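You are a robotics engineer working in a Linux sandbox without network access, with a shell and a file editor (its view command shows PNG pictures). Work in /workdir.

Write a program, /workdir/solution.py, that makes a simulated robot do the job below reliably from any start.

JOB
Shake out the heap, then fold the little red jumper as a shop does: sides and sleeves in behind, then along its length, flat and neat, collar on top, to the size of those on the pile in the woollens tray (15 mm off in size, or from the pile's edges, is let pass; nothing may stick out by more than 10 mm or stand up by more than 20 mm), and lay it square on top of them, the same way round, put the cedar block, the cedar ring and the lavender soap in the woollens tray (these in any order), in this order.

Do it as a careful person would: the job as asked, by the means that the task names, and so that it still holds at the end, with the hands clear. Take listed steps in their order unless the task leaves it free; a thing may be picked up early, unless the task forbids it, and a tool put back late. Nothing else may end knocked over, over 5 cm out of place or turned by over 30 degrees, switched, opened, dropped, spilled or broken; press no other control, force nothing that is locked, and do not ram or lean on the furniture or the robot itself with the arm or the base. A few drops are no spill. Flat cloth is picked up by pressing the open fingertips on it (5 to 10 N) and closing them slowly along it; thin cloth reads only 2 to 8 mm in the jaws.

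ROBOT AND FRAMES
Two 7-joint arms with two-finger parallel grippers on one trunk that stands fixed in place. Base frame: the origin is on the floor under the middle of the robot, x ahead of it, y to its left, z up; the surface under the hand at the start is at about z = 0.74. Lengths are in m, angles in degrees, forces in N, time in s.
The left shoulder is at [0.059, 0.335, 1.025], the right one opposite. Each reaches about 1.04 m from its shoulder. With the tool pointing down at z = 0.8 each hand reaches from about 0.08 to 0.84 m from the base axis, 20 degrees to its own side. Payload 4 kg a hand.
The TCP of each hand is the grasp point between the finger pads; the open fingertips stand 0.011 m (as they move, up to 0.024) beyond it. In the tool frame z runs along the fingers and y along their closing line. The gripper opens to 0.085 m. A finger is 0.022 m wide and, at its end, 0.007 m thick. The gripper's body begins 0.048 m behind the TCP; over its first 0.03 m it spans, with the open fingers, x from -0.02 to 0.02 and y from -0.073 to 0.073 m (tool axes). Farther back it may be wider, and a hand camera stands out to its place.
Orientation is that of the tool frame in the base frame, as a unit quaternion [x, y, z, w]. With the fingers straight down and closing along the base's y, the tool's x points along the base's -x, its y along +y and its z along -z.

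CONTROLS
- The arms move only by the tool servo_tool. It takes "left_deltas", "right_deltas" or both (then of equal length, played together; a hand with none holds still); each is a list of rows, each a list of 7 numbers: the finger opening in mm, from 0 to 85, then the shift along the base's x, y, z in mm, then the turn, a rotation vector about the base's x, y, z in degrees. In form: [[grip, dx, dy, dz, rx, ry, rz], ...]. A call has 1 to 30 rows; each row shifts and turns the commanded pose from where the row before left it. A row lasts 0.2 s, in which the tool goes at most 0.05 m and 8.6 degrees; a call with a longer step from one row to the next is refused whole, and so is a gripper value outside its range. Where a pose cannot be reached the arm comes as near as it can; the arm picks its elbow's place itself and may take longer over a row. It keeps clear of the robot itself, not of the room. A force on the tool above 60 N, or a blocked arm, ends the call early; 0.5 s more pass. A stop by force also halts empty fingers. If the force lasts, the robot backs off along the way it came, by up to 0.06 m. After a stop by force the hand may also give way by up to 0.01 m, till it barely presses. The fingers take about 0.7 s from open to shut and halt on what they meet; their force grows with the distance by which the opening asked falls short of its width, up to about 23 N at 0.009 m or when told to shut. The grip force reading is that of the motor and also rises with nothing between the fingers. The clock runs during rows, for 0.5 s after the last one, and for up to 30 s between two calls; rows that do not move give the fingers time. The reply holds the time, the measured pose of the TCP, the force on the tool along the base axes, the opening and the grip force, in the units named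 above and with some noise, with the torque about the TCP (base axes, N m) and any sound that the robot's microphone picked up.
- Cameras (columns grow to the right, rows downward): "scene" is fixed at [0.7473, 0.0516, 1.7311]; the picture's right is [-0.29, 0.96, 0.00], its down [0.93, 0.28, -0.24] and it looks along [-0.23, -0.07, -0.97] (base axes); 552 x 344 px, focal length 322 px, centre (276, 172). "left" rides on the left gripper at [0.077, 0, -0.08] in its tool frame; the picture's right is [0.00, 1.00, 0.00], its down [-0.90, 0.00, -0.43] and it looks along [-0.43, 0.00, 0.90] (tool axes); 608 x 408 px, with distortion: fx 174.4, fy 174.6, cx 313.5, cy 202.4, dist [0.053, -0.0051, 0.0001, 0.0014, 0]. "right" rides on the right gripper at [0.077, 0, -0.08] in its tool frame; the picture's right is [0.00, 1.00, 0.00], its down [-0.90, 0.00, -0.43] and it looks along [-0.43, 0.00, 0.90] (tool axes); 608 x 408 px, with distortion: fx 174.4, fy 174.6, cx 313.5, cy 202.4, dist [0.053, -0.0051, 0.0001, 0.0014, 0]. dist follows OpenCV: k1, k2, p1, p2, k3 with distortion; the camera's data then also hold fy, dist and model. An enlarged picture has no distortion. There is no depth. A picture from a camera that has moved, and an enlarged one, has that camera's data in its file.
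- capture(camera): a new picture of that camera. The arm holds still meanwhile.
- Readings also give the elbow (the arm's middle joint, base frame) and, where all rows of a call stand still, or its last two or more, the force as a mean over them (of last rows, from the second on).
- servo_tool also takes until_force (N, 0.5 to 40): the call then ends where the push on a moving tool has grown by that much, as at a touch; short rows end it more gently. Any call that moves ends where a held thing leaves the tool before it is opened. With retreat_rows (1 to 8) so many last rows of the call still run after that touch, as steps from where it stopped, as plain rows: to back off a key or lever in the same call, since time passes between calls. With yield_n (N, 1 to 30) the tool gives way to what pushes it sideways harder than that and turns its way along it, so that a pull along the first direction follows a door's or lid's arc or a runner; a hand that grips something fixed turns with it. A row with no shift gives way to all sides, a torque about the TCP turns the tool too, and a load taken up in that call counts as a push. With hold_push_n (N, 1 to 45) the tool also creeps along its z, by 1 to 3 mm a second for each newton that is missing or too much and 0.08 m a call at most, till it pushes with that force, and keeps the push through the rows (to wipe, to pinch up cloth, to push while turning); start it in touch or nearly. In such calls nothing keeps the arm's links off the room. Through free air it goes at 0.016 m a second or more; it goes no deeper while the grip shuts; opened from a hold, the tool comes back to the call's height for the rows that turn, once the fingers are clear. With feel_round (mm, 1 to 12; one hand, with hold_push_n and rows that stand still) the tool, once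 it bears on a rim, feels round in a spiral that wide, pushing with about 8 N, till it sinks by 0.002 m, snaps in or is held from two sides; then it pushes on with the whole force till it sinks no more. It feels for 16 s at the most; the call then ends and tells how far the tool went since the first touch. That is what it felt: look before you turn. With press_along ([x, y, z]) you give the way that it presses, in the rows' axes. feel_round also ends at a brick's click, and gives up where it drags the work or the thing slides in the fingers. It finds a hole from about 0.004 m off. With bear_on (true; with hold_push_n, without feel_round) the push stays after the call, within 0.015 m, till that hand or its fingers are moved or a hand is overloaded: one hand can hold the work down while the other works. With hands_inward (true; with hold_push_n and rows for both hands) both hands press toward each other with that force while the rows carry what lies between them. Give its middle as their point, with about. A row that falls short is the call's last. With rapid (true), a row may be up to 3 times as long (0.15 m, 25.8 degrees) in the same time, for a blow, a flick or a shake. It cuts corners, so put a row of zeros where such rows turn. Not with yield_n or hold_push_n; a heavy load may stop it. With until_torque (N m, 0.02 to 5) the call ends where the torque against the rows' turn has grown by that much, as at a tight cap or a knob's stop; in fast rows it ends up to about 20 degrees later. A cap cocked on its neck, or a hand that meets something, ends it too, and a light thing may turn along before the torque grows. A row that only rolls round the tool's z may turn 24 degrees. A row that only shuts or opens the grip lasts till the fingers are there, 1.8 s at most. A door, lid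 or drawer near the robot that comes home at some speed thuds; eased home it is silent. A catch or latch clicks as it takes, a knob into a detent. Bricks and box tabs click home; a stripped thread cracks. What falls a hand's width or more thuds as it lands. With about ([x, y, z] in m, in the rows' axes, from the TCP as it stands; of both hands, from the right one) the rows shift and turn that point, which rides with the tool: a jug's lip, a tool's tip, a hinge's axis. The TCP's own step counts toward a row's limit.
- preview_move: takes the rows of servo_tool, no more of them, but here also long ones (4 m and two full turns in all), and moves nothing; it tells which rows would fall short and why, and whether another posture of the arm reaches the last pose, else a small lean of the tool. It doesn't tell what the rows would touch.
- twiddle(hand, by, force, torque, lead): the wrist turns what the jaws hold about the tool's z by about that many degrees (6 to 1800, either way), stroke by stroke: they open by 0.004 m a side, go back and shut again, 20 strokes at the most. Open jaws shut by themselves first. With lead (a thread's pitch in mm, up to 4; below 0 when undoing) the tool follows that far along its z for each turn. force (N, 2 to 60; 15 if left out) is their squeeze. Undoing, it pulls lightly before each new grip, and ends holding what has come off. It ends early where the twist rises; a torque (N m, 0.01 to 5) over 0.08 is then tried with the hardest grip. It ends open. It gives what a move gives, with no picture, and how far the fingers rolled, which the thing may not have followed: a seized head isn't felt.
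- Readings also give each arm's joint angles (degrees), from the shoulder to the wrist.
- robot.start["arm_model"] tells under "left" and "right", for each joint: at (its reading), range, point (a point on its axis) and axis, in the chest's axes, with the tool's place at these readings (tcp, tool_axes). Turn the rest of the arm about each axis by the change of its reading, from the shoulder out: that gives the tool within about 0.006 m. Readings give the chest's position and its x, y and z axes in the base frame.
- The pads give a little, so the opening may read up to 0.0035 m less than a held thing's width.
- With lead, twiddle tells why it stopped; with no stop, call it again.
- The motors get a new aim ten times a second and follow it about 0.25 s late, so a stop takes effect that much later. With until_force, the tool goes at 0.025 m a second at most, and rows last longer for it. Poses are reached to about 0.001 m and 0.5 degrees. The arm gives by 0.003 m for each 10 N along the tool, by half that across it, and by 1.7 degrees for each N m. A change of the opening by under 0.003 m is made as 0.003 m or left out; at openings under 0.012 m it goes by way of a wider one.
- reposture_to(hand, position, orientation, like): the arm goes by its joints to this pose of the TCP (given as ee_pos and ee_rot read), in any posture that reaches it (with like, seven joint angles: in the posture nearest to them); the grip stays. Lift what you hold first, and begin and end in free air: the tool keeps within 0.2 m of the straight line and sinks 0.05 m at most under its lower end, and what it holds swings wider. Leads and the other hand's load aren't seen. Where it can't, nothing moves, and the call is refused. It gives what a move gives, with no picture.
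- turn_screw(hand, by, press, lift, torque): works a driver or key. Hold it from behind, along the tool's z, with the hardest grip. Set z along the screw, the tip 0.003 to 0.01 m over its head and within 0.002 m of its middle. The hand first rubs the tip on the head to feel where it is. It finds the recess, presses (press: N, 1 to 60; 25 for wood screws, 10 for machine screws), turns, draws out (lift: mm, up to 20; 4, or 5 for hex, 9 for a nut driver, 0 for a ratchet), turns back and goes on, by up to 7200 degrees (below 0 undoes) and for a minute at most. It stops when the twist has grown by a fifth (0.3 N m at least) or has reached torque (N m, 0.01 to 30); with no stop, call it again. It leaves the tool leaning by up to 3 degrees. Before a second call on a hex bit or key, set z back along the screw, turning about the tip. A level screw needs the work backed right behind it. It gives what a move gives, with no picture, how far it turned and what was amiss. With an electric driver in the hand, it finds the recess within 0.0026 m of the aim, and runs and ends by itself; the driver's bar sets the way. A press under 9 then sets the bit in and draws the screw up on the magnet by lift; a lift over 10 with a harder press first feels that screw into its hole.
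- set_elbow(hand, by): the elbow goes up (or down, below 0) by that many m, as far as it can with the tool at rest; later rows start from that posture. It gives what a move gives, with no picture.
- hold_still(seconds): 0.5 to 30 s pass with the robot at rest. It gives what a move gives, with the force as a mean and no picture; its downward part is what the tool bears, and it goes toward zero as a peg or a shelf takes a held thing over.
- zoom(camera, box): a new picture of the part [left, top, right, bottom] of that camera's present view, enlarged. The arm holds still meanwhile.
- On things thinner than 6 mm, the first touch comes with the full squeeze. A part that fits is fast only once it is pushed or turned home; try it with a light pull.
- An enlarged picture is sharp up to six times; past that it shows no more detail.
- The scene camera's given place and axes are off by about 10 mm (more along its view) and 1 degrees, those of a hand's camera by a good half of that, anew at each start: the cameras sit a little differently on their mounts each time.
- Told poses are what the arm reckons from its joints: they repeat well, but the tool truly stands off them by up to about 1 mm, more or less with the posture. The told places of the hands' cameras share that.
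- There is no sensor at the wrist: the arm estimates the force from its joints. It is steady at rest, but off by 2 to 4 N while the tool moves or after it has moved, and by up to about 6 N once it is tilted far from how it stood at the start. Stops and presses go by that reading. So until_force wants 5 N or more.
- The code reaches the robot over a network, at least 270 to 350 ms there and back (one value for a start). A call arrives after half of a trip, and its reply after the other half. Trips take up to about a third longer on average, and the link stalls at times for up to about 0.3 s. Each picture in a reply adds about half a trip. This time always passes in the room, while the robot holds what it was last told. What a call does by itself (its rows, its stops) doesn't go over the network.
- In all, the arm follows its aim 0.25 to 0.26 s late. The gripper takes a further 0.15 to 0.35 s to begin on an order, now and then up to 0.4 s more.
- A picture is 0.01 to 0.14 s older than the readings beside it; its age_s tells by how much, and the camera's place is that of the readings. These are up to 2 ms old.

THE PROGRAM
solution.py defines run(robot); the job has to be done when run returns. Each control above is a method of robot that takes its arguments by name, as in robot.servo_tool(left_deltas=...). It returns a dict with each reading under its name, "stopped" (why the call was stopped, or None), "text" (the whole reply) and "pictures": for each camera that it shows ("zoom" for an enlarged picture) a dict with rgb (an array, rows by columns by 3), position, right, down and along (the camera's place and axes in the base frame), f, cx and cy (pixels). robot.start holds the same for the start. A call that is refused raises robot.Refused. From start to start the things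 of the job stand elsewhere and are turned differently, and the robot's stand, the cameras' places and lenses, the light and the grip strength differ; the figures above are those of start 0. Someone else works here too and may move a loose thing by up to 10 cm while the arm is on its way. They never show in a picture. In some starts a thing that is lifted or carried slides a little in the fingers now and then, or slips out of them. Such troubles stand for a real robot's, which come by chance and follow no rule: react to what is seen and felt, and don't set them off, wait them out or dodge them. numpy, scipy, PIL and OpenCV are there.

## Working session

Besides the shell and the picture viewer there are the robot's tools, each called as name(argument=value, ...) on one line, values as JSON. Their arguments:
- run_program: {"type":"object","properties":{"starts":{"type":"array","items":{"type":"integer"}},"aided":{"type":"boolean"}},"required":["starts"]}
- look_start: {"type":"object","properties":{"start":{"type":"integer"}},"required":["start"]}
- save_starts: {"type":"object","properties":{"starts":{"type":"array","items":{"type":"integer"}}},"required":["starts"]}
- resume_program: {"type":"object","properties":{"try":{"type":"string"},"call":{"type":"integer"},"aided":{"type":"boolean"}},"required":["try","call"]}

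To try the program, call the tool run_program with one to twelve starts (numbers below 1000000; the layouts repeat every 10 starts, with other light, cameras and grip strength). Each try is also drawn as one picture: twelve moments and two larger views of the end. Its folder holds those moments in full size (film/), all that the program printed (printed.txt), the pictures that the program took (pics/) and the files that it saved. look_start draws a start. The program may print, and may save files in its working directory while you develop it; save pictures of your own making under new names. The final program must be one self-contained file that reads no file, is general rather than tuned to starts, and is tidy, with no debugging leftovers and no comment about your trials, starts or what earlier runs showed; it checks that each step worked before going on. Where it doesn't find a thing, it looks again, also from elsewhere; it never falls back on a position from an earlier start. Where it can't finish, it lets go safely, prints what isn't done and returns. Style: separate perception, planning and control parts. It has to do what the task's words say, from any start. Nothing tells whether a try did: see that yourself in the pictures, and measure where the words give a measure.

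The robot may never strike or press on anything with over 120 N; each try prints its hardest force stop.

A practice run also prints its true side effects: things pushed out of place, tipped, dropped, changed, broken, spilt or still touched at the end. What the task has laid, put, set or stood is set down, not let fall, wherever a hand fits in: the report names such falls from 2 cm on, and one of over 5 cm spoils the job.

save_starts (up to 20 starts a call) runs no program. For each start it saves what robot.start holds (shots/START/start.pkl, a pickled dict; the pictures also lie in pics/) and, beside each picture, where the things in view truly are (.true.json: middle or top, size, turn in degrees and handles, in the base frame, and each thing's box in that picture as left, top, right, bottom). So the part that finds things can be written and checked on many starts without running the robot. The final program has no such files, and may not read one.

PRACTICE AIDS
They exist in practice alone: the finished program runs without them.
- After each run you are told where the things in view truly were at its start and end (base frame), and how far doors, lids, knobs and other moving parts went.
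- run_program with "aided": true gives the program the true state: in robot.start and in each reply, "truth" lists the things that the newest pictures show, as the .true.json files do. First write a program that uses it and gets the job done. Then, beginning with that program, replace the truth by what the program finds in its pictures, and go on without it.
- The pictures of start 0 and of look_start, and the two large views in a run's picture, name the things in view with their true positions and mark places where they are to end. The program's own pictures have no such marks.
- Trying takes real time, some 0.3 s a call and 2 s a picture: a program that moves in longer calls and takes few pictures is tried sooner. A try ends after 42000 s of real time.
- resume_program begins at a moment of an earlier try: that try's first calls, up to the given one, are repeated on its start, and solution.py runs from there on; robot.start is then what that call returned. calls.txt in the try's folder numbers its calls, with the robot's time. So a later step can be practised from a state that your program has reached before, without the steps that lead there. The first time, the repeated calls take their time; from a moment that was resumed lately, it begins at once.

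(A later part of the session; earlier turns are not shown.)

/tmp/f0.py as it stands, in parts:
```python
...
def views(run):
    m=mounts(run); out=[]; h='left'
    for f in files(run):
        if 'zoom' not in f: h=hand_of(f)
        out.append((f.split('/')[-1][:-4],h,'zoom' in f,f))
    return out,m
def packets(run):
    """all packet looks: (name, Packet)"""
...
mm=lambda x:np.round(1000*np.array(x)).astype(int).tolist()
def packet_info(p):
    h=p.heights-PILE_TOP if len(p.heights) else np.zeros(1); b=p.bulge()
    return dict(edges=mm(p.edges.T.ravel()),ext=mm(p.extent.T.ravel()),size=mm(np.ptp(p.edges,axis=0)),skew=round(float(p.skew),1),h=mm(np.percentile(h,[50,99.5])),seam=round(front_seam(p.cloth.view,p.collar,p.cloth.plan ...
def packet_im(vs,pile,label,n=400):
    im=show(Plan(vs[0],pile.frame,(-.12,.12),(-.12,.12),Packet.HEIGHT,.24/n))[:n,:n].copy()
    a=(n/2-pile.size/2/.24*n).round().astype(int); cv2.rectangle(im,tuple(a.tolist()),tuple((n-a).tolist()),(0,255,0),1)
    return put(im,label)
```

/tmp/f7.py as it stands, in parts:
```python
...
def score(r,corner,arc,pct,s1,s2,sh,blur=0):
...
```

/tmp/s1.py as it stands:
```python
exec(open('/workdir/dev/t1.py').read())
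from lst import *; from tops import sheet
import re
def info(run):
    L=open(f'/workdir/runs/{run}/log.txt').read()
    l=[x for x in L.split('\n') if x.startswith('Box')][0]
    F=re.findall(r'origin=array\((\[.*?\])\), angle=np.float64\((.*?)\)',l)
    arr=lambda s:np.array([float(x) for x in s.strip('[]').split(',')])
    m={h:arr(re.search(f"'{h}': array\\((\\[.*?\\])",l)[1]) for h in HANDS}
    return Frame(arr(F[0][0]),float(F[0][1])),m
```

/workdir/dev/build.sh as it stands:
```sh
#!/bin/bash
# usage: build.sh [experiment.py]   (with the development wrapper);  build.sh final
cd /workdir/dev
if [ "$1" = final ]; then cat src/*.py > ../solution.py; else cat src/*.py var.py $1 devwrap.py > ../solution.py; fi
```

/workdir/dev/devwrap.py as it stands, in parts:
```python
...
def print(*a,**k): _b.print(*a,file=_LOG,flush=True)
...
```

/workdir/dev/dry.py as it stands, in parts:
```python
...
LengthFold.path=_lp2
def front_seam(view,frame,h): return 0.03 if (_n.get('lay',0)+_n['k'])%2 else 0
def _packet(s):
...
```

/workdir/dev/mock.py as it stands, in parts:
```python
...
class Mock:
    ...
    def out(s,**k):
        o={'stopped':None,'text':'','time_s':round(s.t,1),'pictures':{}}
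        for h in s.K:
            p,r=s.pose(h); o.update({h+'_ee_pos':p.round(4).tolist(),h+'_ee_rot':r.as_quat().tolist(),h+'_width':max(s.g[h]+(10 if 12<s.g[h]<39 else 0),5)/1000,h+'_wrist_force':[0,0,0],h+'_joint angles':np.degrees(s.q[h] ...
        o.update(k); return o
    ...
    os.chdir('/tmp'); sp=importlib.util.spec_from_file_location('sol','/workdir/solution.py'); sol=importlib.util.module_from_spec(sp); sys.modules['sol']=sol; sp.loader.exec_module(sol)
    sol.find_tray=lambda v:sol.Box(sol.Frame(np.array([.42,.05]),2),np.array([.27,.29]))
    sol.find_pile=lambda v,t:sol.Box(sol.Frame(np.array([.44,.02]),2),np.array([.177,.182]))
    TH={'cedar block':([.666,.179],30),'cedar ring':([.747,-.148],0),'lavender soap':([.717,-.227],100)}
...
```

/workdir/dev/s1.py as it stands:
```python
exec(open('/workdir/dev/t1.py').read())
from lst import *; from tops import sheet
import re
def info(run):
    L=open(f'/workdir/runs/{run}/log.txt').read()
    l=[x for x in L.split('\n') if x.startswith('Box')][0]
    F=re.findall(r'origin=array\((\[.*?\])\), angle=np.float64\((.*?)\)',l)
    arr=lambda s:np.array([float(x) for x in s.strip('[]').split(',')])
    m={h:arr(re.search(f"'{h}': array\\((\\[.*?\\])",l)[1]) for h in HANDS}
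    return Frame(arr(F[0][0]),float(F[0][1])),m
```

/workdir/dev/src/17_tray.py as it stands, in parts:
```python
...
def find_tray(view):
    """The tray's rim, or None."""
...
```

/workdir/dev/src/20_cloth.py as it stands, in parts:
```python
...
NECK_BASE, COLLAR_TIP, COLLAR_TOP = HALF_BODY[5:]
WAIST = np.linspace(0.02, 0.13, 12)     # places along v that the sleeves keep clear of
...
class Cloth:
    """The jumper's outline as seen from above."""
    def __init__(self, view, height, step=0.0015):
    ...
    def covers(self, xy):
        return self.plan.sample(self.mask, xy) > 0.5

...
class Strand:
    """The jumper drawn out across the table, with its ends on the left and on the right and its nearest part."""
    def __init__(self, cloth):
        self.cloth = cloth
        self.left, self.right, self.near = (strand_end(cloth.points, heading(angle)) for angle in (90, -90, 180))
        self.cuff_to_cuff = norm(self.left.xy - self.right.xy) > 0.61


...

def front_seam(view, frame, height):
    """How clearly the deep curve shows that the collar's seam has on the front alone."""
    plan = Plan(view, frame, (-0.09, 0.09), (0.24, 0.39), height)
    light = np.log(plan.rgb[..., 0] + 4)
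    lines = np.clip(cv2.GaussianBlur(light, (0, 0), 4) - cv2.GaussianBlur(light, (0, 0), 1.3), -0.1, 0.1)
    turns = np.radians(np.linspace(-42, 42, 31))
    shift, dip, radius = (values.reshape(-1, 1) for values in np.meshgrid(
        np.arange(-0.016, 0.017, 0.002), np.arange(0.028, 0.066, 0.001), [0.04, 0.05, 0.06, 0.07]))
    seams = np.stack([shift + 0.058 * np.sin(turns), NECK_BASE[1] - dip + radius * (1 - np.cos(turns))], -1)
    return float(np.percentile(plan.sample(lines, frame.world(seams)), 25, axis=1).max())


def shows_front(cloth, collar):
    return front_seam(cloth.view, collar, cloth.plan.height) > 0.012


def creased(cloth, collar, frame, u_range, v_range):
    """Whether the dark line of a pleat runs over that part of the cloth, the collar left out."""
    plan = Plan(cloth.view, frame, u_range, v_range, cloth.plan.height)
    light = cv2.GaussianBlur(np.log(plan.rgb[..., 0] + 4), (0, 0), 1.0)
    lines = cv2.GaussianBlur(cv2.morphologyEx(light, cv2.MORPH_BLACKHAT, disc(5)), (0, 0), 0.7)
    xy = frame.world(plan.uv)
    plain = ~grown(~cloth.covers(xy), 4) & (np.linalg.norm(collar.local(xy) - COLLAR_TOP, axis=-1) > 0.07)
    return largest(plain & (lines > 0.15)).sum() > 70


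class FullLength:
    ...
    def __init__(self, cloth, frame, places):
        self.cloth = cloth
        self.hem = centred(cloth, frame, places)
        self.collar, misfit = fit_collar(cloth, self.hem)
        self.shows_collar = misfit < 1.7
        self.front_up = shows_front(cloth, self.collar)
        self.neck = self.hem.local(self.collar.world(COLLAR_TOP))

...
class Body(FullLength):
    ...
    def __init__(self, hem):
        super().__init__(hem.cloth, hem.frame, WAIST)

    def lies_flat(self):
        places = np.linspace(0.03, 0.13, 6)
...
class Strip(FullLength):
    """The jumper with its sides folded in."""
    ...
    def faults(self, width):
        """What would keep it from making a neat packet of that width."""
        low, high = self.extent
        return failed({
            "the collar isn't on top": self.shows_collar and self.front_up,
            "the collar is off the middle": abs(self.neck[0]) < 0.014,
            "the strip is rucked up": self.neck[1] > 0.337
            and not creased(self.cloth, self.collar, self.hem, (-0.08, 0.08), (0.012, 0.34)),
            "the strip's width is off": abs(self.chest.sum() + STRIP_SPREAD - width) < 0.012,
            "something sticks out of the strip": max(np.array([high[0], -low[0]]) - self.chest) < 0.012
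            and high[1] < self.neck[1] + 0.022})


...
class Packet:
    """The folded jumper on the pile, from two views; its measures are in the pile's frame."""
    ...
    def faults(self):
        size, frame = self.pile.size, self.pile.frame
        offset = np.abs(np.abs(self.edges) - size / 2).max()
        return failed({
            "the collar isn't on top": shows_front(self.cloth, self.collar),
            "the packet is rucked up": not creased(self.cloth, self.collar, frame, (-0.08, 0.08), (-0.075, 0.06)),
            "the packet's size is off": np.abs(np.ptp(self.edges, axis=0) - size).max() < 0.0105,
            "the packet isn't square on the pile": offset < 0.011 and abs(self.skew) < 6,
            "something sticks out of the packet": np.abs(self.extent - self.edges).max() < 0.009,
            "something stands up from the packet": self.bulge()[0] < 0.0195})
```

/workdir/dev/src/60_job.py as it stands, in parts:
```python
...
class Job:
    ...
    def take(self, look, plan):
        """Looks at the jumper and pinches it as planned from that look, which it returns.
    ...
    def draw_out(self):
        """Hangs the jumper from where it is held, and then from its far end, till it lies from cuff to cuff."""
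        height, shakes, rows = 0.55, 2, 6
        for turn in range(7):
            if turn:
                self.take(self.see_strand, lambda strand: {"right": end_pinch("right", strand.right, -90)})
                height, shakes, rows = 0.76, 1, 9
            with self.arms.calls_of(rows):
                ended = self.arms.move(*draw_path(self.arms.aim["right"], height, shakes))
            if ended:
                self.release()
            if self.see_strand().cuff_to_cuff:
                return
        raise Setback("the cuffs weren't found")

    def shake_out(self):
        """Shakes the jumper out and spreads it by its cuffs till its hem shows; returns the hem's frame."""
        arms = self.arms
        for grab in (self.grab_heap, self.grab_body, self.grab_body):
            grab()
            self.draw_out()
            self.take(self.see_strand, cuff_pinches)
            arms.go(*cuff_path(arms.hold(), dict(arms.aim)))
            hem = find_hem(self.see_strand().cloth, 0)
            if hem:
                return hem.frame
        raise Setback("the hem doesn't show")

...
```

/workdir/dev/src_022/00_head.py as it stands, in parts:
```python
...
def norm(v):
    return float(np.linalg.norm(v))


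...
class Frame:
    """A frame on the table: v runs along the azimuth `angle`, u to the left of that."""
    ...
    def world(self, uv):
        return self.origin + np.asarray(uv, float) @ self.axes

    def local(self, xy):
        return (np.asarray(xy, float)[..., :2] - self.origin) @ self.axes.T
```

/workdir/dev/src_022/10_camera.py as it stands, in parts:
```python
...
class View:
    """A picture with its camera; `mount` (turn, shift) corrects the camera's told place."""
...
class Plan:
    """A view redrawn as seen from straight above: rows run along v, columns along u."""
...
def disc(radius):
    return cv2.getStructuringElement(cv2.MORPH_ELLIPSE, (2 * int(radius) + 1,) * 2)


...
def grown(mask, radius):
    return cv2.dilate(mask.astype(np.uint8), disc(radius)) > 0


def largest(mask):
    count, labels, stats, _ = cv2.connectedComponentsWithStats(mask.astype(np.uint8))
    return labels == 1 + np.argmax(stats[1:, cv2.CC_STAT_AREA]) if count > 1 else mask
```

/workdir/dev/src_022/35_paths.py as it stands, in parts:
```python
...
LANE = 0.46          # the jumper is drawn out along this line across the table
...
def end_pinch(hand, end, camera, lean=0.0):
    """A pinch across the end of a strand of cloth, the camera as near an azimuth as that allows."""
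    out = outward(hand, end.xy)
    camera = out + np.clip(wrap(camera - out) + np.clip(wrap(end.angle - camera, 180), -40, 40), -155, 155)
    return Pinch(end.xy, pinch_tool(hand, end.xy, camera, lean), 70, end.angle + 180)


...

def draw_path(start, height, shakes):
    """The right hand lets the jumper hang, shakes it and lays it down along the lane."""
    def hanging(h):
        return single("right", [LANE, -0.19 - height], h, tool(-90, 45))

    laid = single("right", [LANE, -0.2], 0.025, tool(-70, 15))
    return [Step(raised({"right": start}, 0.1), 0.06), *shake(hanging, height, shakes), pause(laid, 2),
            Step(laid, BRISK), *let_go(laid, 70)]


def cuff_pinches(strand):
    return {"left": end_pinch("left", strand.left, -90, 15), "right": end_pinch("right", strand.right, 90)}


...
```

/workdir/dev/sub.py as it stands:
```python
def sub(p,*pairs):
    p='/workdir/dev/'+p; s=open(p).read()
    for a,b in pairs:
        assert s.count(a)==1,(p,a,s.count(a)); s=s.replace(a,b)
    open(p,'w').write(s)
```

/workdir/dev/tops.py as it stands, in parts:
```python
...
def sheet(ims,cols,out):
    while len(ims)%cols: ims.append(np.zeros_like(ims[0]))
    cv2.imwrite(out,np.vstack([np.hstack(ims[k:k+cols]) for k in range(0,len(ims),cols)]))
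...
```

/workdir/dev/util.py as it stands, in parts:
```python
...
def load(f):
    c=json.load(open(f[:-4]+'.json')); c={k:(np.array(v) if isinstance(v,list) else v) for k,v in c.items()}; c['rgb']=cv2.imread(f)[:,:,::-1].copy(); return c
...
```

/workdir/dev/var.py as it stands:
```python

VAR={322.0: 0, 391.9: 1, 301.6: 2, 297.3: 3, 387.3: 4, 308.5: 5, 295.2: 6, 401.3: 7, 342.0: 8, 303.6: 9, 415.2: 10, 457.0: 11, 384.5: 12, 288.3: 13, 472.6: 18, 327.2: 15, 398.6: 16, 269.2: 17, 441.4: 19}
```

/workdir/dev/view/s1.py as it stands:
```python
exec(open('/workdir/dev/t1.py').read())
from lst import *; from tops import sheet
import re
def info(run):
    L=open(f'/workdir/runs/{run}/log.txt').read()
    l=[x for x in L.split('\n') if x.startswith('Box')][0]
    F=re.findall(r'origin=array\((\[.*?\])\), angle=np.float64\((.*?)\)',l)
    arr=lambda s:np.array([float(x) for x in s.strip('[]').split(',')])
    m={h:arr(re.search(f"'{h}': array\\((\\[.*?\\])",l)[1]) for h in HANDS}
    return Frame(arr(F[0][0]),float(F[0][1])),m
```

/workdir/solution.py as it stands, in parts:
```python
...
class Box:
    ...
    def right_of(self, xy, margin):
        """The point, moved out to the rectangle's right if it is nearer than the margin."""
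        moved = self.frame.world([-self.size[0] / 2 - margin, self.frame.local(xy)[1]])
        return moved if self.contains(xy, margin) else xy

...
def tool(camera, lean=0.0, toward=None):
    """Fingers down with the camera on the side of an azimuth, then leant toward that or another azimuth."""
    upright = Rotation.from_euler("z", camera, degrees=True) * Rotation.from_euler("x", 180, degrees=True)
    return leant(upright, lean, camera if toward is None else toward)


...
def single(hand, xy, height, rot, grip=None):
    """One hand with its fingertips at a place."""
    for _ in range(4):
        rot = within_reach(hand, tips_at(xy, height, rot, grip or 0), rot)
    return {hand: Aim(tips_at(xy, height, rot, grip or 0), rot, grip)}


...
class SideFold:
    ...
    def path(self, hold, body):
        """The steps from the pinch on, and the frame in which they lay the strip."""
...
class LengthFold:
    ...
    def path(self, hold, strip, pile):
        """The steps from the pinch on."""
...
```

View /tmp/b.png

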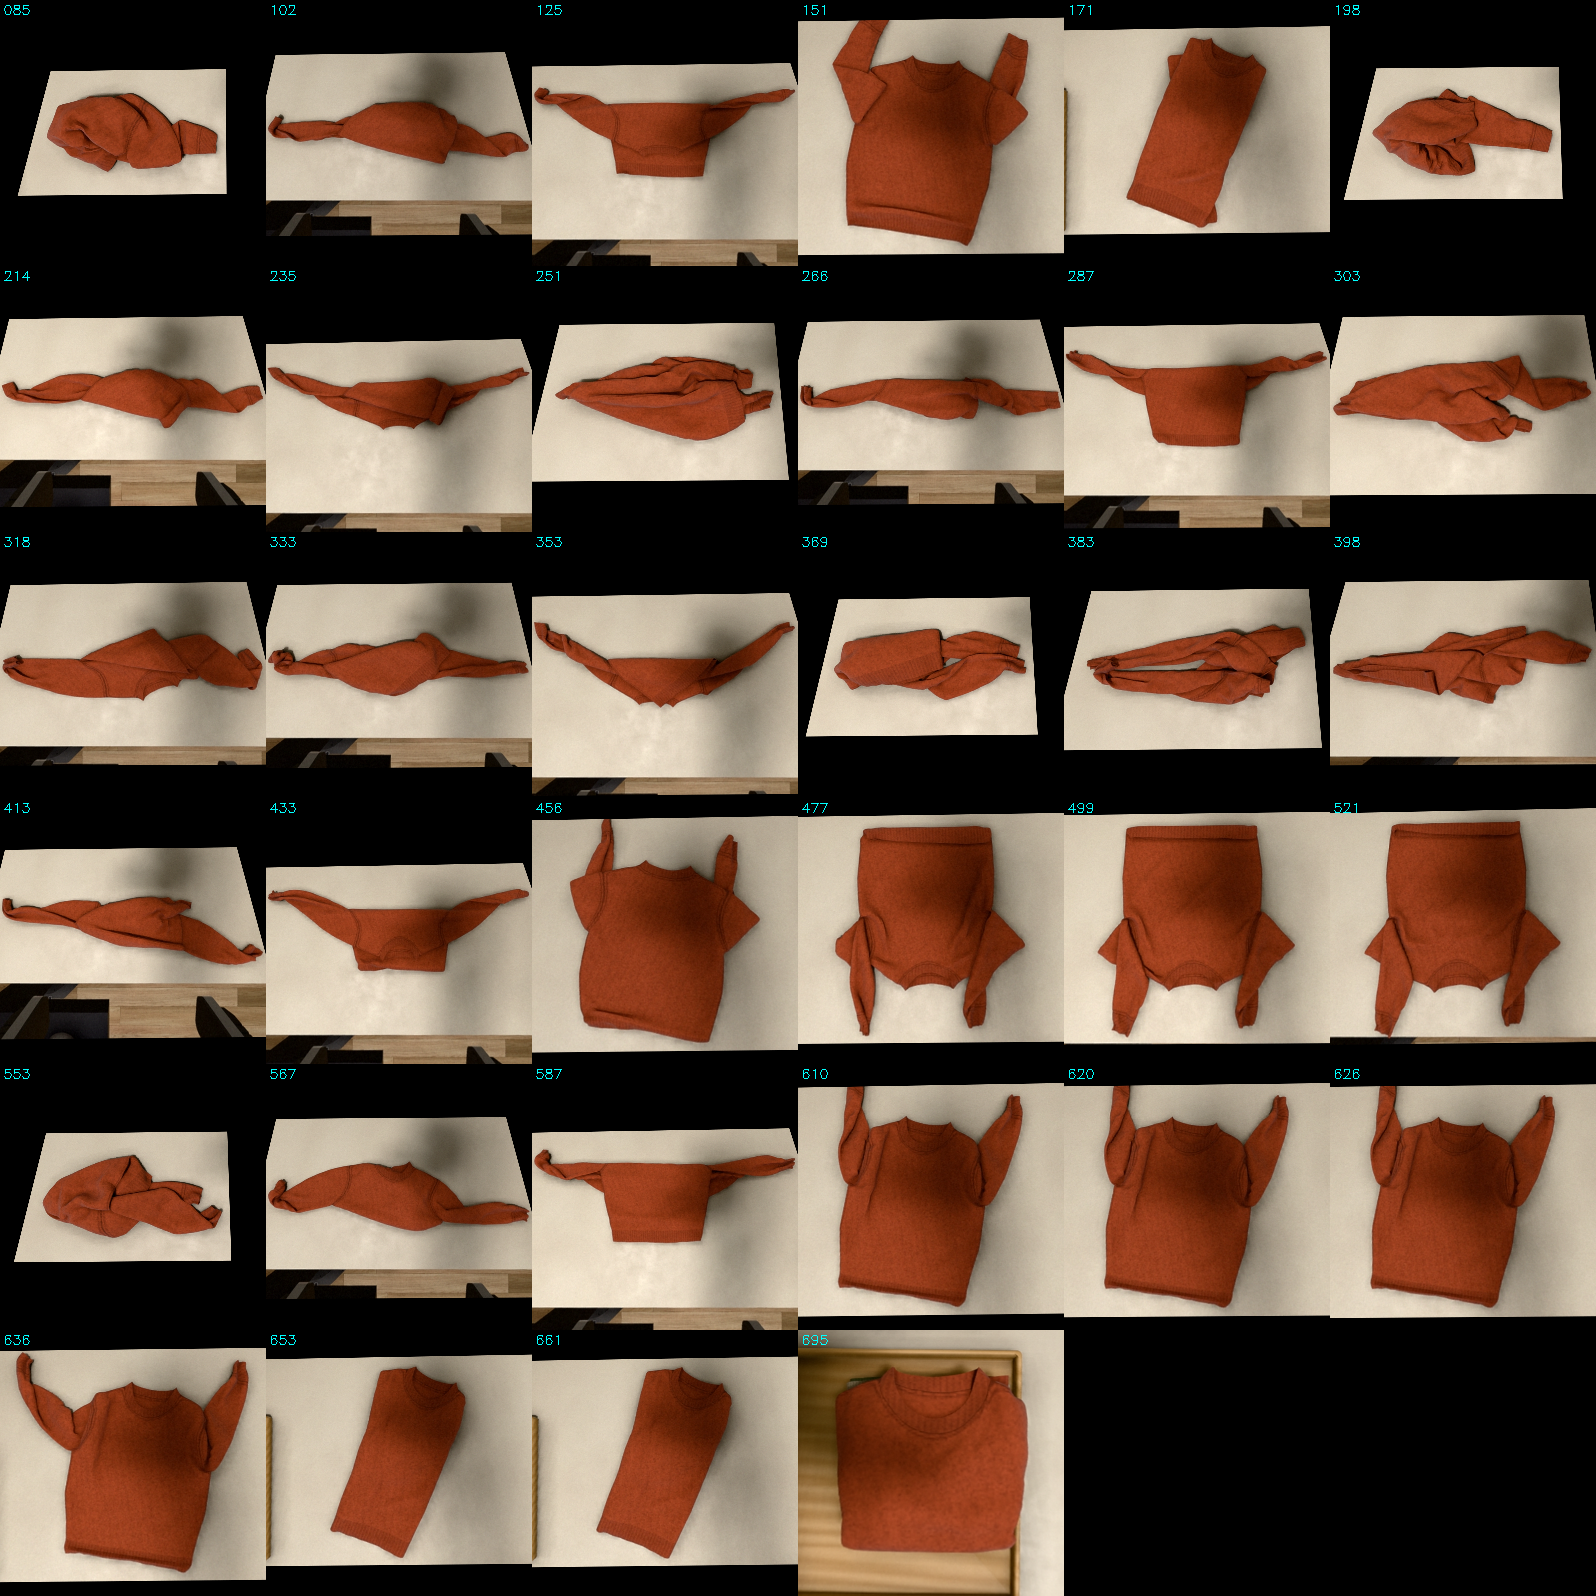

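View /tmp/a.png

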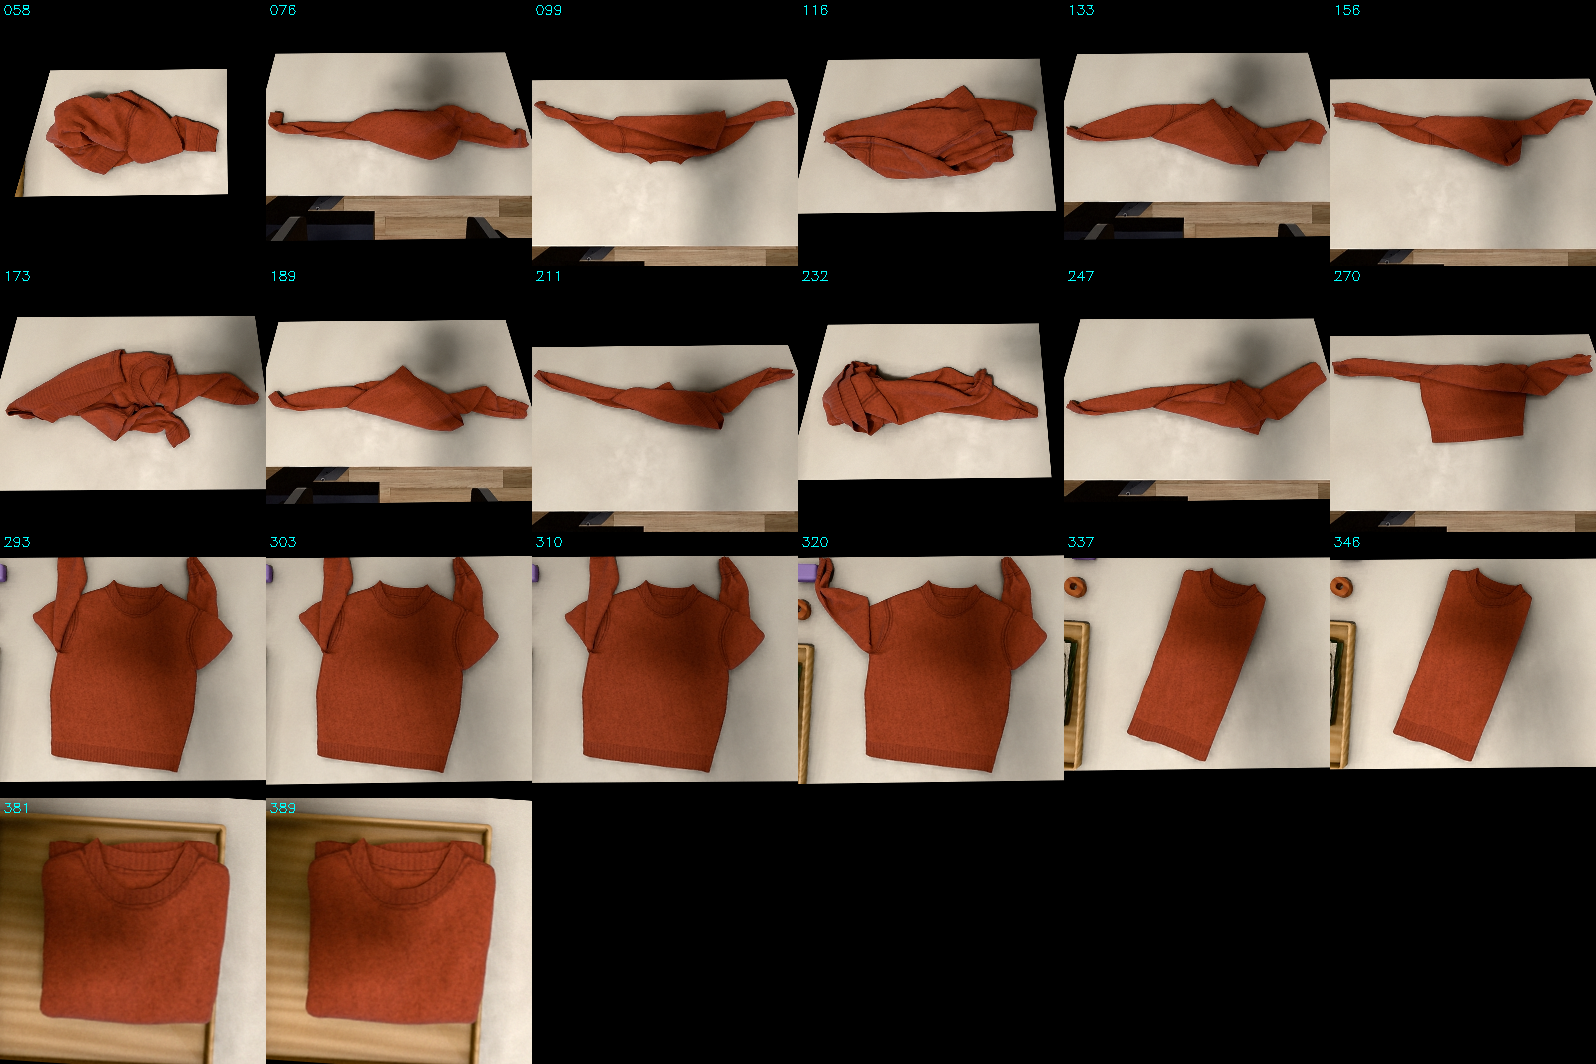

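```bash
cat > /tmp/f8.py <<'E'
from f0 import *
D=sum((pickle.load(open(f,'rb')) for f in sorted(glob.glob('/tmp/fb_*.pkl'))),[])
for i,d in enumerate(D):
    if d['t']=='B': print(i,d['k'],d['n'][:3],mm(d['neck']),round(d['collar'][1]-d['hem'][1],1),d['shows'],d['ok'])
P=packets('024_start222'); ims=[]
for n,vs,pile in P[:3]:
    p=Packet(vs,pile); print(n,packet_info(p)); ims.append(packet_im(vs,pile,n,500))
    plan=Plan(vs[0],pile.frame,(-.08,.08),(-.075,.06),Packet.HEIGHT)
    light=cv2.GaussianBlur(np.log(plan.rgb[...,0]+4),(0,0),1.0); lines=cv2.GaussianBlur(cv2.morphologyEx(light,cv2.MORPH_BLACKHAT,disc(5)),(0,0),.7)
    xy=pile.frame.world(plan.uv); plain=~grown(~p.cloth.covers(xy),4)&(np.linalg.norm(p.collar.local(xy)-COLLAR_TOP,axis=-1)>.07)
    m=largest(plain&(lines>.15)); print(m.sum(),mm(plan.uv[m].min(0)) if m.any() else '',mm(plan.uv[m].max(0)) if m.any() else '')
sheet(ims,3,'/tmp/a.png')
E
cd /tmp; OMP_NUM_THREADS=1 python3 f8.py; cat > /tmp/f9.py <<'E'
exec(open('/tmp/f7.py').read().split('for a in')[0])
for a in [(42,25,1.3,4,.016),(55,20,1.3,4,.016),(58,20,1.3,4,.016),(58,25,1.3,4,.016),(62,20,1.3,4,.016)]:
    P=np.array([score(*p,*a) for p in pos]);N=np.array([score(*p,*a) for p in neg]);W=np.array([score(*p,*a) for p in wr])
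    print(a,'pos',np.argsort(P)[:5],np.sort(P)[:5],'neg',N,'wr',np.sort(W)[-8:])
E
OMP_NUM_THREADS=1 python3 f9.py; for s in 200 201 202 203 204 206 207 208 209 210 211; do echo -n "$s: "; grep "^body\|^ROUND" /workdir/runs/022_start$s/log.txt | sed -E 's/.*\) \[(.*)\] ([-0-9.]+) (\w)\w+ (\w)\w+ .*/[\1 \3\4]/; s/ROUND.*/|/' | tr '\n' ' '; echo; done
```

```text
0 212 293 [-1, 360] 3.1 True True
1 212 303 [-2, 360] 2.9 True True
2 212 310 [-2, 360] 2.6 True True
3 212 320 [-2, 360] 2.8 True True
6 213 138 [-8, 354] -0.7 True True
9 214 151 [-1, 346] 1.7 True True
11 214 456 [-10, 331] -0.8 True False
12 214 477 [6, 316] 1.3 True False
13 214 499 [-2, 320] 0.1 True False
14 214 521 [0, 328] 1.8 True False
15 214 610 [-3, 347] 0.2 True True
16 214 620 [-1, 348] 0.7 True True
17 214 626 [-4, 347] -0.1 True True
18 214 636 [-6, 347] -0.4 True True
21 215 189 [-3, 341] -0.5 True True
22 215 204 [-2, 340] 0.4 True True
25 216 138 [-7, 352] -0.6 True True
26 216 154 [-7, 351] 0.2 True True
29 217 138 [-3, 359] 0.8 True True
32 218 194 [8, 345] 4.5 True True
33 218 209 [3, 345] 3.9 True True
36 219 128 [3, 358] -0.4 True True
37 219 151 [-9, 353] -1.2 True True
38 219 168 [-5, 353] -0.4 True True
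41 220 140 [-1, 350] 0.3 True True
42 220 163 [8, 356] 2.8 True True
43 220 181 [11, 355] 3.2 True True
46 221 123 [-11, 346] -1.2 True True
47 221 146 [6, 332] 4.7 True False
48 221 170 [1, 332] 2.2 True False
49 221 193 [-5, 350] 2.0 True True
50 221 211 [-7, 351] 1.5 True True
53 222 125 [-8, 325] -0.3 True False
54 222 149 [-9, 338] -1.8 False False
55 222 172 [-10, 334] -2.9 True False
56 222 194 [8, 413] -20.2 True False
57 222 339 [4, 359] 2.7 True True
58 222 354 [0, 358] 2.0 True True
61 222 572 [-7, 357] -3.0 True True
64 222 792 [-2, 337] -1.3 True True
65 222 807 [-3, 337] -1.6 True True
68 223 139 [-5, 354] 1.9 True True
69 223 155 [-6, 354] 1.5 True True
414_zoom {'edges': [-90, 88, -88, 96], 'ext': [-104, 91, -88, 94], 'size': [178, 184], 'skew': -1.6, 'h': [22, 38], 'seam': 0.0531, 'faults': ['something sticks out of the packet']}
40 [-35, -8] [-29, 1]
632_zoom {'edges': [-95, 91, -88, 92], 'ext': [-98, 96, -90, 90], 'size': [186, 180], 'skew': -4.1, 'h': [26, 39], 'seam': 0.0443, 'faults': ['the packet is rucked up']}
83 [-31, -6] [-18, 10]
865_zoom {'edges': [-95, 80, -92, 96], 'ext': [-98, 81, -91, 96], 'size': [174, 188], 'skew': 0.4, 'h': [25, 35], 'seam': 0.0089, 'faults': ["the collar isn't on top"]}
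46 [77, 5] [79, 22]
(42, 25, 1.3, 4, 0.016) pos [74 39 40  7 73] [0.019 0.023 0.023 0.024 0.024] neg [0.001 0.    0.002 0.001 0.015 0.014 0.012 0.021 0.022 0.007 0.006] wr [0.011 0.013 0.016 0.025 0.042 0.08  0.088 0.1  ]
(55, 20, 1.3, 4, 0.016) pos [73 74 40  4  7] [0.008 0.01  0.021 0.022 0.022] neg [-0.001 -0.    -0.    -0.     0.007 -0.001  0.     0.011  0.01   0.005  0.005] wr [0.005 0.005 0.006 0.009 0.013 0.031 0.045 0.055]
(58, 20, 1.3, 4, 0.016) pos [73 74  7 39 40] [0.009 0.011 0.021 0.021 0.021] neg [-0.    -0.002 -0.001 -0.001  0.004  0.002 -0.001  0.01   0.01   0.005  0.007] wr [0.005 0.005 0.006 0.008 0.009 0.014 0.025 0.058]
(58, 25, 1.3, 4, 0.016) pos [74 73 12 11 39] [0.014 0.016 0.023 0.023 0.023] neg [0.001 0.001 0.    0.    0.006 0.005 0.002 0.016 0.013 0.009 0.009] wr [0.008 0.01  0.01  0.011 0.016 0.029 0.042 0.077]
(62, 20, 1.3, 4, 0.016) pos [73 74 40 11  7] [0.009 0.014 0.02  0.021 0.021] neg [-0.001 -0.002 -0.     0.001  0.004  0.    -0.001  0.009  0.008  0.006  0.005] wr [0.005 0.005 0.005 0.005 0.01  0.013 0.018 0.061]
200: | [0.009 0.354 FT] [-0.01   0.353 TT] [-0.01   0.354 TT] [-0.009  0.354 TT] [-0.002  0.354 TT] [-0.002  0.354 TT] 
201: | [0.006 0.352 FT] [0.003 0.357 TT] [0.003 0.356 TT] [0.003 0.356 TT] | [-0.008  0.354 TT] [-0.008  0.354 TT] [-0.008  0.354 TT] | [-0.004  0.353 FT] [-0.003  0.36  TT] [-0.002  0.36  TT] [-0.003  0.36  TT] [-0.003  0.36  TT] [-0.003  0.36  TT] | [-0.003  0.348 TT] [-0.003  0.348 TT] [-0.003  0.348 TT] [-0.002  0.348 TT] [-0.002  0.349 TT] [-0.003  0.348 TT] [-0.002  0.348 TT] 
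202: | [0.002 0.361 TT] [0.002 0.361 TT] [0.002 0.361 TT] [0.004 0.36  TT] [0.004 0.36  TT] 
203: | [-0.009  0.359 TT] [-0.007  0.359 TT] [-0.007  0.359 TT] [-0.006  0.359 TT] [-0.006  0.36  TT] [-0.005  0.359 TT] [-0.006  0.359 TT] 
204: | [0.001 0.359 TT] [0.002 0.359 TT] [0.001 0.359 TT] 
206: | [0.009 0.347 TT] [0.009 0.347 TT] [0.009 0.347 TT] [0.007 0.347 TT] [0.007 0.347 TT] 
207: | [0.003 0.328 TF] [0.002 0.329 TF] [0.002 0.329 TF] [0.   0.33 TF] | [0.014 0.35  FT] [-0.005  0.351 TT] [-0.006  0.351 TT] [-0.006  0.351 TT] [-0.001  0.351 TT] [-0.001  0.351 TT] 
208: | [-0.004  0.357 TT] [-0.004  0.357 TT] [-0.004  0.357 TT] [-0.002  0.357 TT] [-0.003  0.357 TT] 
209: | [0.01  0.351 FT] [-0.001  0.353 TT] [-0.     0.353 TT] [-0.001  0.353 TT] [-0.     0.354 TT] [-0.     0.354 TT] 
210: | [0.005 0.35  FT] [-0.011  0.353 TT] [-0.011  0.353 TT] [-0.01   0.353 TT] [-0.009  0.353 TT] [-0.008  0.353 TT] | [0.001 0.356 FT] [0.004 0.352 TT] [0.005 0.352 TT] [0.005 0.352 TT] [0.004 0.353 TT] [0.005 0.353 TT] | [0.006 0.356 FT] [-0.01   0.356 TT] [-0.009  0.357 TT] [-0.01   0.356 TT] [-0.008  0.35  TT] [-0.008  0.35  TT] 
211: | [-0.007  0.355 FT] [0.   0.36 TT] [0.   0.36 TT] [0.   0.36 TT] [-0.006  0.356 TT] [-0.006  0.356 TT] | [0.001 0.35  FT] [-0.003  0.359 TT] [-0.003  0.359 TT] [-0.003  0.359 TT] [-0.001  0.359 TT] [-0.001  0.359 TT] | [-0.003  0.359 TT] [-0.003  0.358 TT] [-0.003  0.358 TT] 
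```

View /tmp/a.png

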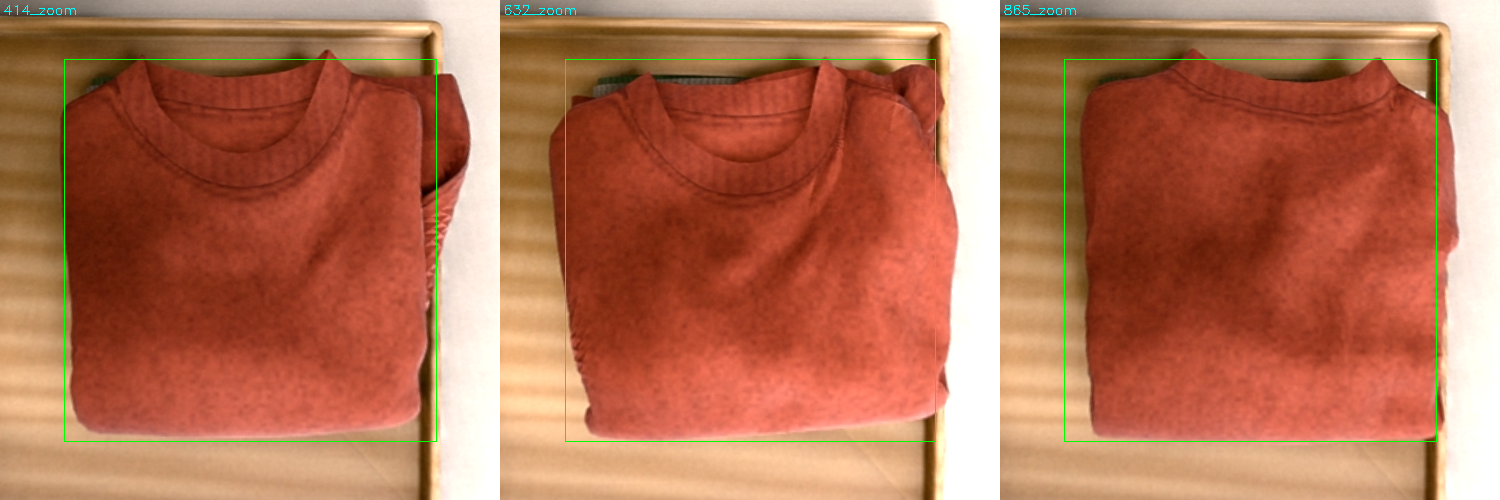

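```bash
cd /workdir/dev; cp -r src src_024; cp ../solution.py solution_024.py; python3 - <<'E'
from sub import sub
sub('src/20_cloth.py',
('''def front_seam(view, frame, height):
    """How clearly the deep curve shows that the collar's seam has on the front alone."""''',
'''def front_seam(view, frame, height, arc):
    """How clearly the deep curve shows, over that arc to each side, that the collar's seam has on the front alone."""'''),
("np.linspace(-42, 42, 31)","np.linspace(-arc, arc, 31)"),
("np.arange(0.028, 0.066, 0.001), [0.04, 0.05, 0.06, 0.07]))","np.arange(0.028, 0.066, 0.001), np.linspace(0.04, 0.07, 7)))"),
('''def shows_front(cloth, collar):
    return front_seam(cloth.view, collar, cloth.plan.height) > 0.012
''','''def shows_front(cloth, collar, arc=42):
    """A short arc allows for a collar that folding has bent; a long one isn't taken in by wrinkles."""
    return front_seam(cloth.view, collar, cloth.plan.height, arc) > 0.012
'''),
('''def creased(cloth, collar, frame, u_range, v_range):
    """Whether the dark line of a pleat runs over that part of the cloth, the collar left out."""''',
'''def pleat(cloth, collar, frame, u_range, v_range):
    """The square millimetres of the largest dark line that runs over that part of the cloth, the collar left out."""'''),
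("(lines > 0.15)).sum() > 70","(lines > 0.15)).sum()"),
("""        self.front_up = shows_front(cloth, self.collar)
""",""),
("""        super().__init__(hem.cloth, hem.frame, WAIST)
""","""        super().__init__(hem.cloth, hem.frame, WAIST)
        self.front_up = shows_front(self.cloth, self.collar, 58)
"""),
("self.shows_collar and self.front_up,","self.shows_collar and shows_front(self.cloth, self.collar),"),
("and not creased(self.cloth, self.collar, self.hem, (-0.08, 0.08), (0.012, 0.34)),","and pleat(self.cloth, self.collar, self.hem, (-0.08, 0.08), (0.012, 0.34)) <= 70,"),
("not creased(self.cloth, self.collar, frame, (-0.08, 0.08), (-0.075, 0.06)),","pleat(self.cloth, self.collar, frame, (-0.08, 0.08), (-0.075, 0.06)) <= 130,"))
sub('src/35_paths.py',
('''def draw_path(start, height, shakes):
    """The right hand lets the jumper hang, shakes it and lays it down along the lane."""
    def hanging(h):
        return single("right", [LANE, -0.19 - height], h, tool(-90, 45))

    laid = single("right", [LANE, -0.2], 0.025, tool(-70, 15))
''','''def draw_path(start, height, shakes, tray):
    """The right hand lets the jumper hang, shakes it and lays it down along the lane, short of the tray."""
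    end = tray.right_of(np.array([LANE, -0.2]), 0.1)

    def hanging(h):
        return single("right", [LANE, end[1] + 0.01 - height], h, tool(-90, 45))

    laid = single("right", end, 0.025, tool(-70, 15))
'''),
('''def cuff_pinches(strand):
    return {"left": end_pinch("left", strand.left, -90, 15), "right": end_pinch("right", strand.right, 90)}
''','''def cuff_pinches(strand, tray):
    """Both cuffs; the left one is taken farther up its sleeve where the hand would be too near the tray."""
    left = replace(strand.left, xy=tray.right_of(strand.left.xy, 0.05))
    return {"left": end_pinch("left", left, -90, 15), "right": end_pinch("right", strand.right, 90)}
'''))
sub('src/60_job.py',
('draw_path(self.arms.aim["right"], height, shakes))','draw_path(self.arms.aim["right"], height, shakes, self.tray))'),
('self.take(self.see_strand, cuff_pinches)','self.take(self.see_strand, partial(cuff_pinches, tray=self.tray))'))
E
grep -n "creased\|front_up\|front_seam" src/*.py; sed -i 's/def front_seam(view,frame,h):/def front_seam(view,frame,h,arc):/' dry.py dry0.py; grep -n "front_seam" dry0.py; sed -i 's/p.cloth.plan.height),4)/p.cloth.plan.height,42),4)/' /tmp/f0.py
export OMP_NUM_THREADS=1; ./build.sh "e10.py dry0.py"; python3 mock.py 0 q 2>&1 | tail -3
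sed 's/np.array(\[.42,.05\]),2),np.array(\[.27,.29\])/np.array([.413,.005]),-3),np.array([.263,.284])/; s/np.array(\[.44,.02\]),2)/np.array([.431,-.026]),-2)/' mock.py > mock5.py; python3 mock5.py 5 q 2>&1 | tail -5; grep -n "SHORT\|strand" /tmp/log.txt | head; grep -n "servo" /tmp/log.txt | awk '/-0\.9[0-9]*,1\.[45]|-0\.2[0-9]*,0\.7/' | head -8 | cut -c1-150
```

```text
src/20_cloth.py:172:def front_seam(view, frame, height, arc):
src/20_cloth.py:186:    return front_seam(cloth.view, collar, cloth.plan.height, arc) > 0.012
src/20_cloth.py:219:        self.front_up = shows_front(self.cloth, self.collar, 58)
src/60_job.py:215:            if body.front_up and body.lies_flat():
src/60_job.py:217:            if not body.front_up and (body.lies_flat() or turn == 0):
43:def front_seam(view,frame,h,arc): return 0.03 if (_n.get('lay',0)+_n['k'])%2 else 0
attempts 1 undone []
awake 101.05000000000003 t 409.2999999999997
attempts 1 undone []
awake 102.5 t 410.9499999999999
69:strand End(xy=array([ 0.461, -0.199]), angle=90.48167736157892) End(xy=array([ 0.494, -0.663]), angle=-80.5455353739834) False
70:strand End(xy=array([ 0.461, -0.199]), angle=90.48167736157892) End(xy=array([ 0.494, -0.663]), angle=-80.5455353739834) False
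81:strand End(xy=array([ 0.461, -0.199]), angle=90.48167736157892) End(xy=array([ 0.408, -0.875]), angle=-97.31556353252094) True
82:strand End(xy=array([ 0.461, -0.199]), angle=90.48167736157892) End(xy=array([ 0.408, -0.875]), angle=-97.31556353252094) True
98:strand End(xy=array([ 0.445, -0.15 ]), angle=102.11152921471148) End(xy=array([ 0.619, -0.85 ]), angle=-77.943316857507) True
44:[42] servo n4r 0s t=61.2 R[0.711,-0.228,0.796] w70.0 F[0,0,0] q[-15,55,-40,93,82,28,-64]
45:[43] servo n4 0s t=62.8 R[0.711,-0.228,0.766] w70.0 F[0,0,0] q[-13,58,-37,94,88,26,-70]
46:[44] servo n1 0s t=63.9 R[0.711,-0.228,0.766] w48.0 F[0,0,0] q[-13,58,-37,94,88,26,-70]
66:[63] servo n5r 0s t=97.2 R[0.456,-0.223,0.791] w70.0 F[0,0,0] q[-3,46,-44,112,60,55,-148]
76:[71] servo n8r 0s t=113.0 R[0.453,-0.956,1.515] w5.0 F[0,0,0] q[-65,28,-45,38,73,51,-51]
78:[73] servo n7r 0s t=117.7 R[0.456,-0.223,0.791] w70.0 F[0,0,0] q[-8,51,-53,112,65,61,-152]
111:[103] servo n5r 0s t=174.8 L[0.35,-0.21,0.762] w24.0 F[0,0,0] q[32,68,-51,71,38,56,18] R[0.317,-0.445,0.763] w24.0 F[0,0,0] q[-77,75,-81,123,66,72
112:[104] servo n5 0s t=176.7 L[0.323,-0.207,0.763] w55.0 F[0,0,0] q[32,66,-51,75,39,53,15] R[0.29,-0.44,0.763] w55.0 F[0,0,0] q[-80,74,-81,128,67,70,
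```

```bash
cat > /tmp/f10.py <<'E'
from f0 import *
D=sum((pickle.load(open(f,'rb')) for f in sorted(glob.glob('/tmp/fb_*.pkl'))),[]); BACK={11,36,41,46,56,64,65,66,67}
F=[];B=[]
for i,d in enumerate(D):
    v=View(load(d['f']),d['m'])
    if d['t']=='B': (B if i in BACK else F).append(front_seam(v,Frame(*d['collar']),d['h'],58))
    else:
        s=Strip(Cloth(v,.01),d['hem'][1]); f=s.faults(.179)
        if f!=d['ok']: print('strip changed',i,f,d['ok'])
print('front',np.sort(F)[:6],'back',np.array(B))
# the left cuff pinch of start 215
V,m=views('024_start215'); g=lambda n,h:View(load(f'/workdir/runs/024_start215/pics/{n}.png'),m[h])
tray=find_tray(g('031_left','left')); s=Strand(Cloth(g('091_zoom','right'),.004)); p=cuff_pinches(s,tray)['left']
print(tray,s.left,p.xy,s.cloth.covers(p.xy[None]),tray.right_of(np.array([LANE,-.2]),.1))
for k in (216,221,222):
    for n,vs,pile in packets(f'024_start{k}')[:-1]: print(k,n,Packet(vs,pile).faults())
E
cd /tmp; OMP_NUM_THREADS=1 python3 f10.py
```

```text
front [0.023 0.023 0.023 0.024 0.025 0.026] back [0.001 0.001 0.    0.    0.006 0.005 0.002]
Box(frame=Frame(origin=array([0.413, 0.007]), angle=np.float64(-2.3536761636210906)), size=array([0.265, 0.283])) End(xy=array([ 0.466, -0.145]), angle=77.28709970034937) [ 0.465 -0.178] [ True] [ 0.459 -0.227]
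216 217_zoom ['something stands up from the packet']
216 231_zoom []
216 239_zoom []
221 274_zoom []
221 287_zoom []
221 296_zoom []
222 414_zoom ['something sticks out of the packet']
222 632_zoom []
222 865_zoom ["the collar isn't on top"]
222 873_zoom ["the collar isn't on top"]
```

```bash
cd /workdir/dev; ./build.sh final; awk 'length>120' ../solution.py; python3 -c "
import sys; sys.path.insert(0,'/workdir'); import solution; print('ok')"; diff solution_024.py ../solution.py
```

```text
ok
519,520c519,520
< def front_seam(view, frame, height):
<     """How clearly the deep curve shows that the collar's seam has on the front alone."""
---
> def front_seam(view, frame, height, arc):
>     """How clearly the deep curve shows, over that arc to each side, that the collar's seam has on the front alone."""
524c524
<     turns = np.radians(np.linspace(-42, 42, 31))
---
>     turns = np.radians(np.linspace(-arc, arc, 31))
526c526
<         np.arange(-0.016, 0.017, 0.002), np.arange(0.028, 0.066, 0.001), [0.04, 0.05, 0.06, 0.07]))
---
>         np.arange(-0.016, 0.017, 0.002), np.arange(0.028, 0.066, 0.001), np.linspace(0.04, 0.07, 7)))
531,532c531,533
< def shows_front(cloth, collar):
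<     return front_seam(cloth.view, collar, cloth.plan.height) > 0.012
---
> def shows_front(cloth, collar, arc=42):
>     """A short arc allows for a collar that folding has bent; a long one isn't taken in by wrinkles."""
>     return front_seam(cloth.view, collar, cloth.plan.height, arc) > 0.012
535,536c536,537
< def creased(cloth, collar, frame, u_range, v_range):
<     """Whether the dark line of a pleat runs over that part of the cloth, the collar left out."""
---
> def pleat(cloth, collar, frame, u_range, v_range):
>     """The square millimetres of the largest dark line that runs over that part of the cloth, the collar left out."""
542c543
<     return largest(plain & (lines > 0.15)).sum() > 70
---
>     return largest(plain & (lines > 0.15)).sum()
553d553
<         self.front_up = shows_front(cloth, self.collar)
565a566
>         self.front_up = shows_front(self.cloth, self.collar, 58)
614c615
<             "the collar isn't on top": self.shows_collar and self.front_up,
---
>             "the collar isn't on top": self.shows_collar and shows_front(self.cloth, self.collar),
617c618
<             and not creased(self.cloth, self.collar, self.hem, (-0.08, 0.08), (0.012, 0.34)),
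---
>             and pleat(self.cloth, self.collar, self.hem, (-0.08, 0.08), (0.012, 0.34)) <= 70,
671c672
<             "the packet is rucked up": not creased(self.cloth, self.collar, frame, (-0.08, 0.08), (-0.075, 0.06)),
---
>             "the packet is rucked up": pleat(self.cloth, self.collar, frame, (-0.08, 0.08), (-0.075, 0.06)) <= 130,
877,878c878,881
< def draw_path(start, height, shakes):
<     """The right hand lets the jumper hang, shakes it and lays it down along the lane."""
---
> def draw_path(start, height, shakes, tray):
>     """The right hand lets the jumper hang, shakes it and lays it down along the lane, short of the tray."""
>     end = tray.right_of(np.array([LANE, -0.2]), 0.1)
> 
880c883
<         return single("right", [LANE, -0.19 - height], h, tool(-90, 45))
---
>         return single("right", [LANE, end[1] + 0.01 - height], h, tool(-90, 45))
882c885
<     laid = single("right", [LANE, -0.2], 0.025, tool(-70, 15))
---
>     laid = single("right", end, 0.025, tool(-70, 15))
887,888c890,893
< def cuff_pinches(strand):
<     return {"left": end_pinch("left", strand.left, -90, 15), "right": end_pinch("right", strand.right, 90)}
---
> def cuff_pinches(strand, tray):
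>     """Both cuffs; the left one is taken farther up its sleeve where the hand would be too near the tray."""
>     left = replace(strand.left, xy=tray.right_of(strand.left.xy, 0.05))
>     return {"left": end_pinch("left", left, -90, 15), "right": end_pinch("right", strand.right, 90)}
1467c1472
<                 ended = self.arms.move(*draw_path(self.arms.aim["right"], height, shakes))
---
>                 ended = self.arms.move(*draw_path(self.arms.aim["right"], height, shakes, self.tray))
1480c1485
<             self.take(self.see_strand, cuff_pinches)
---
>             self.take(self.see_strand, partial(cuff_pinches, tray=self.tray))
```

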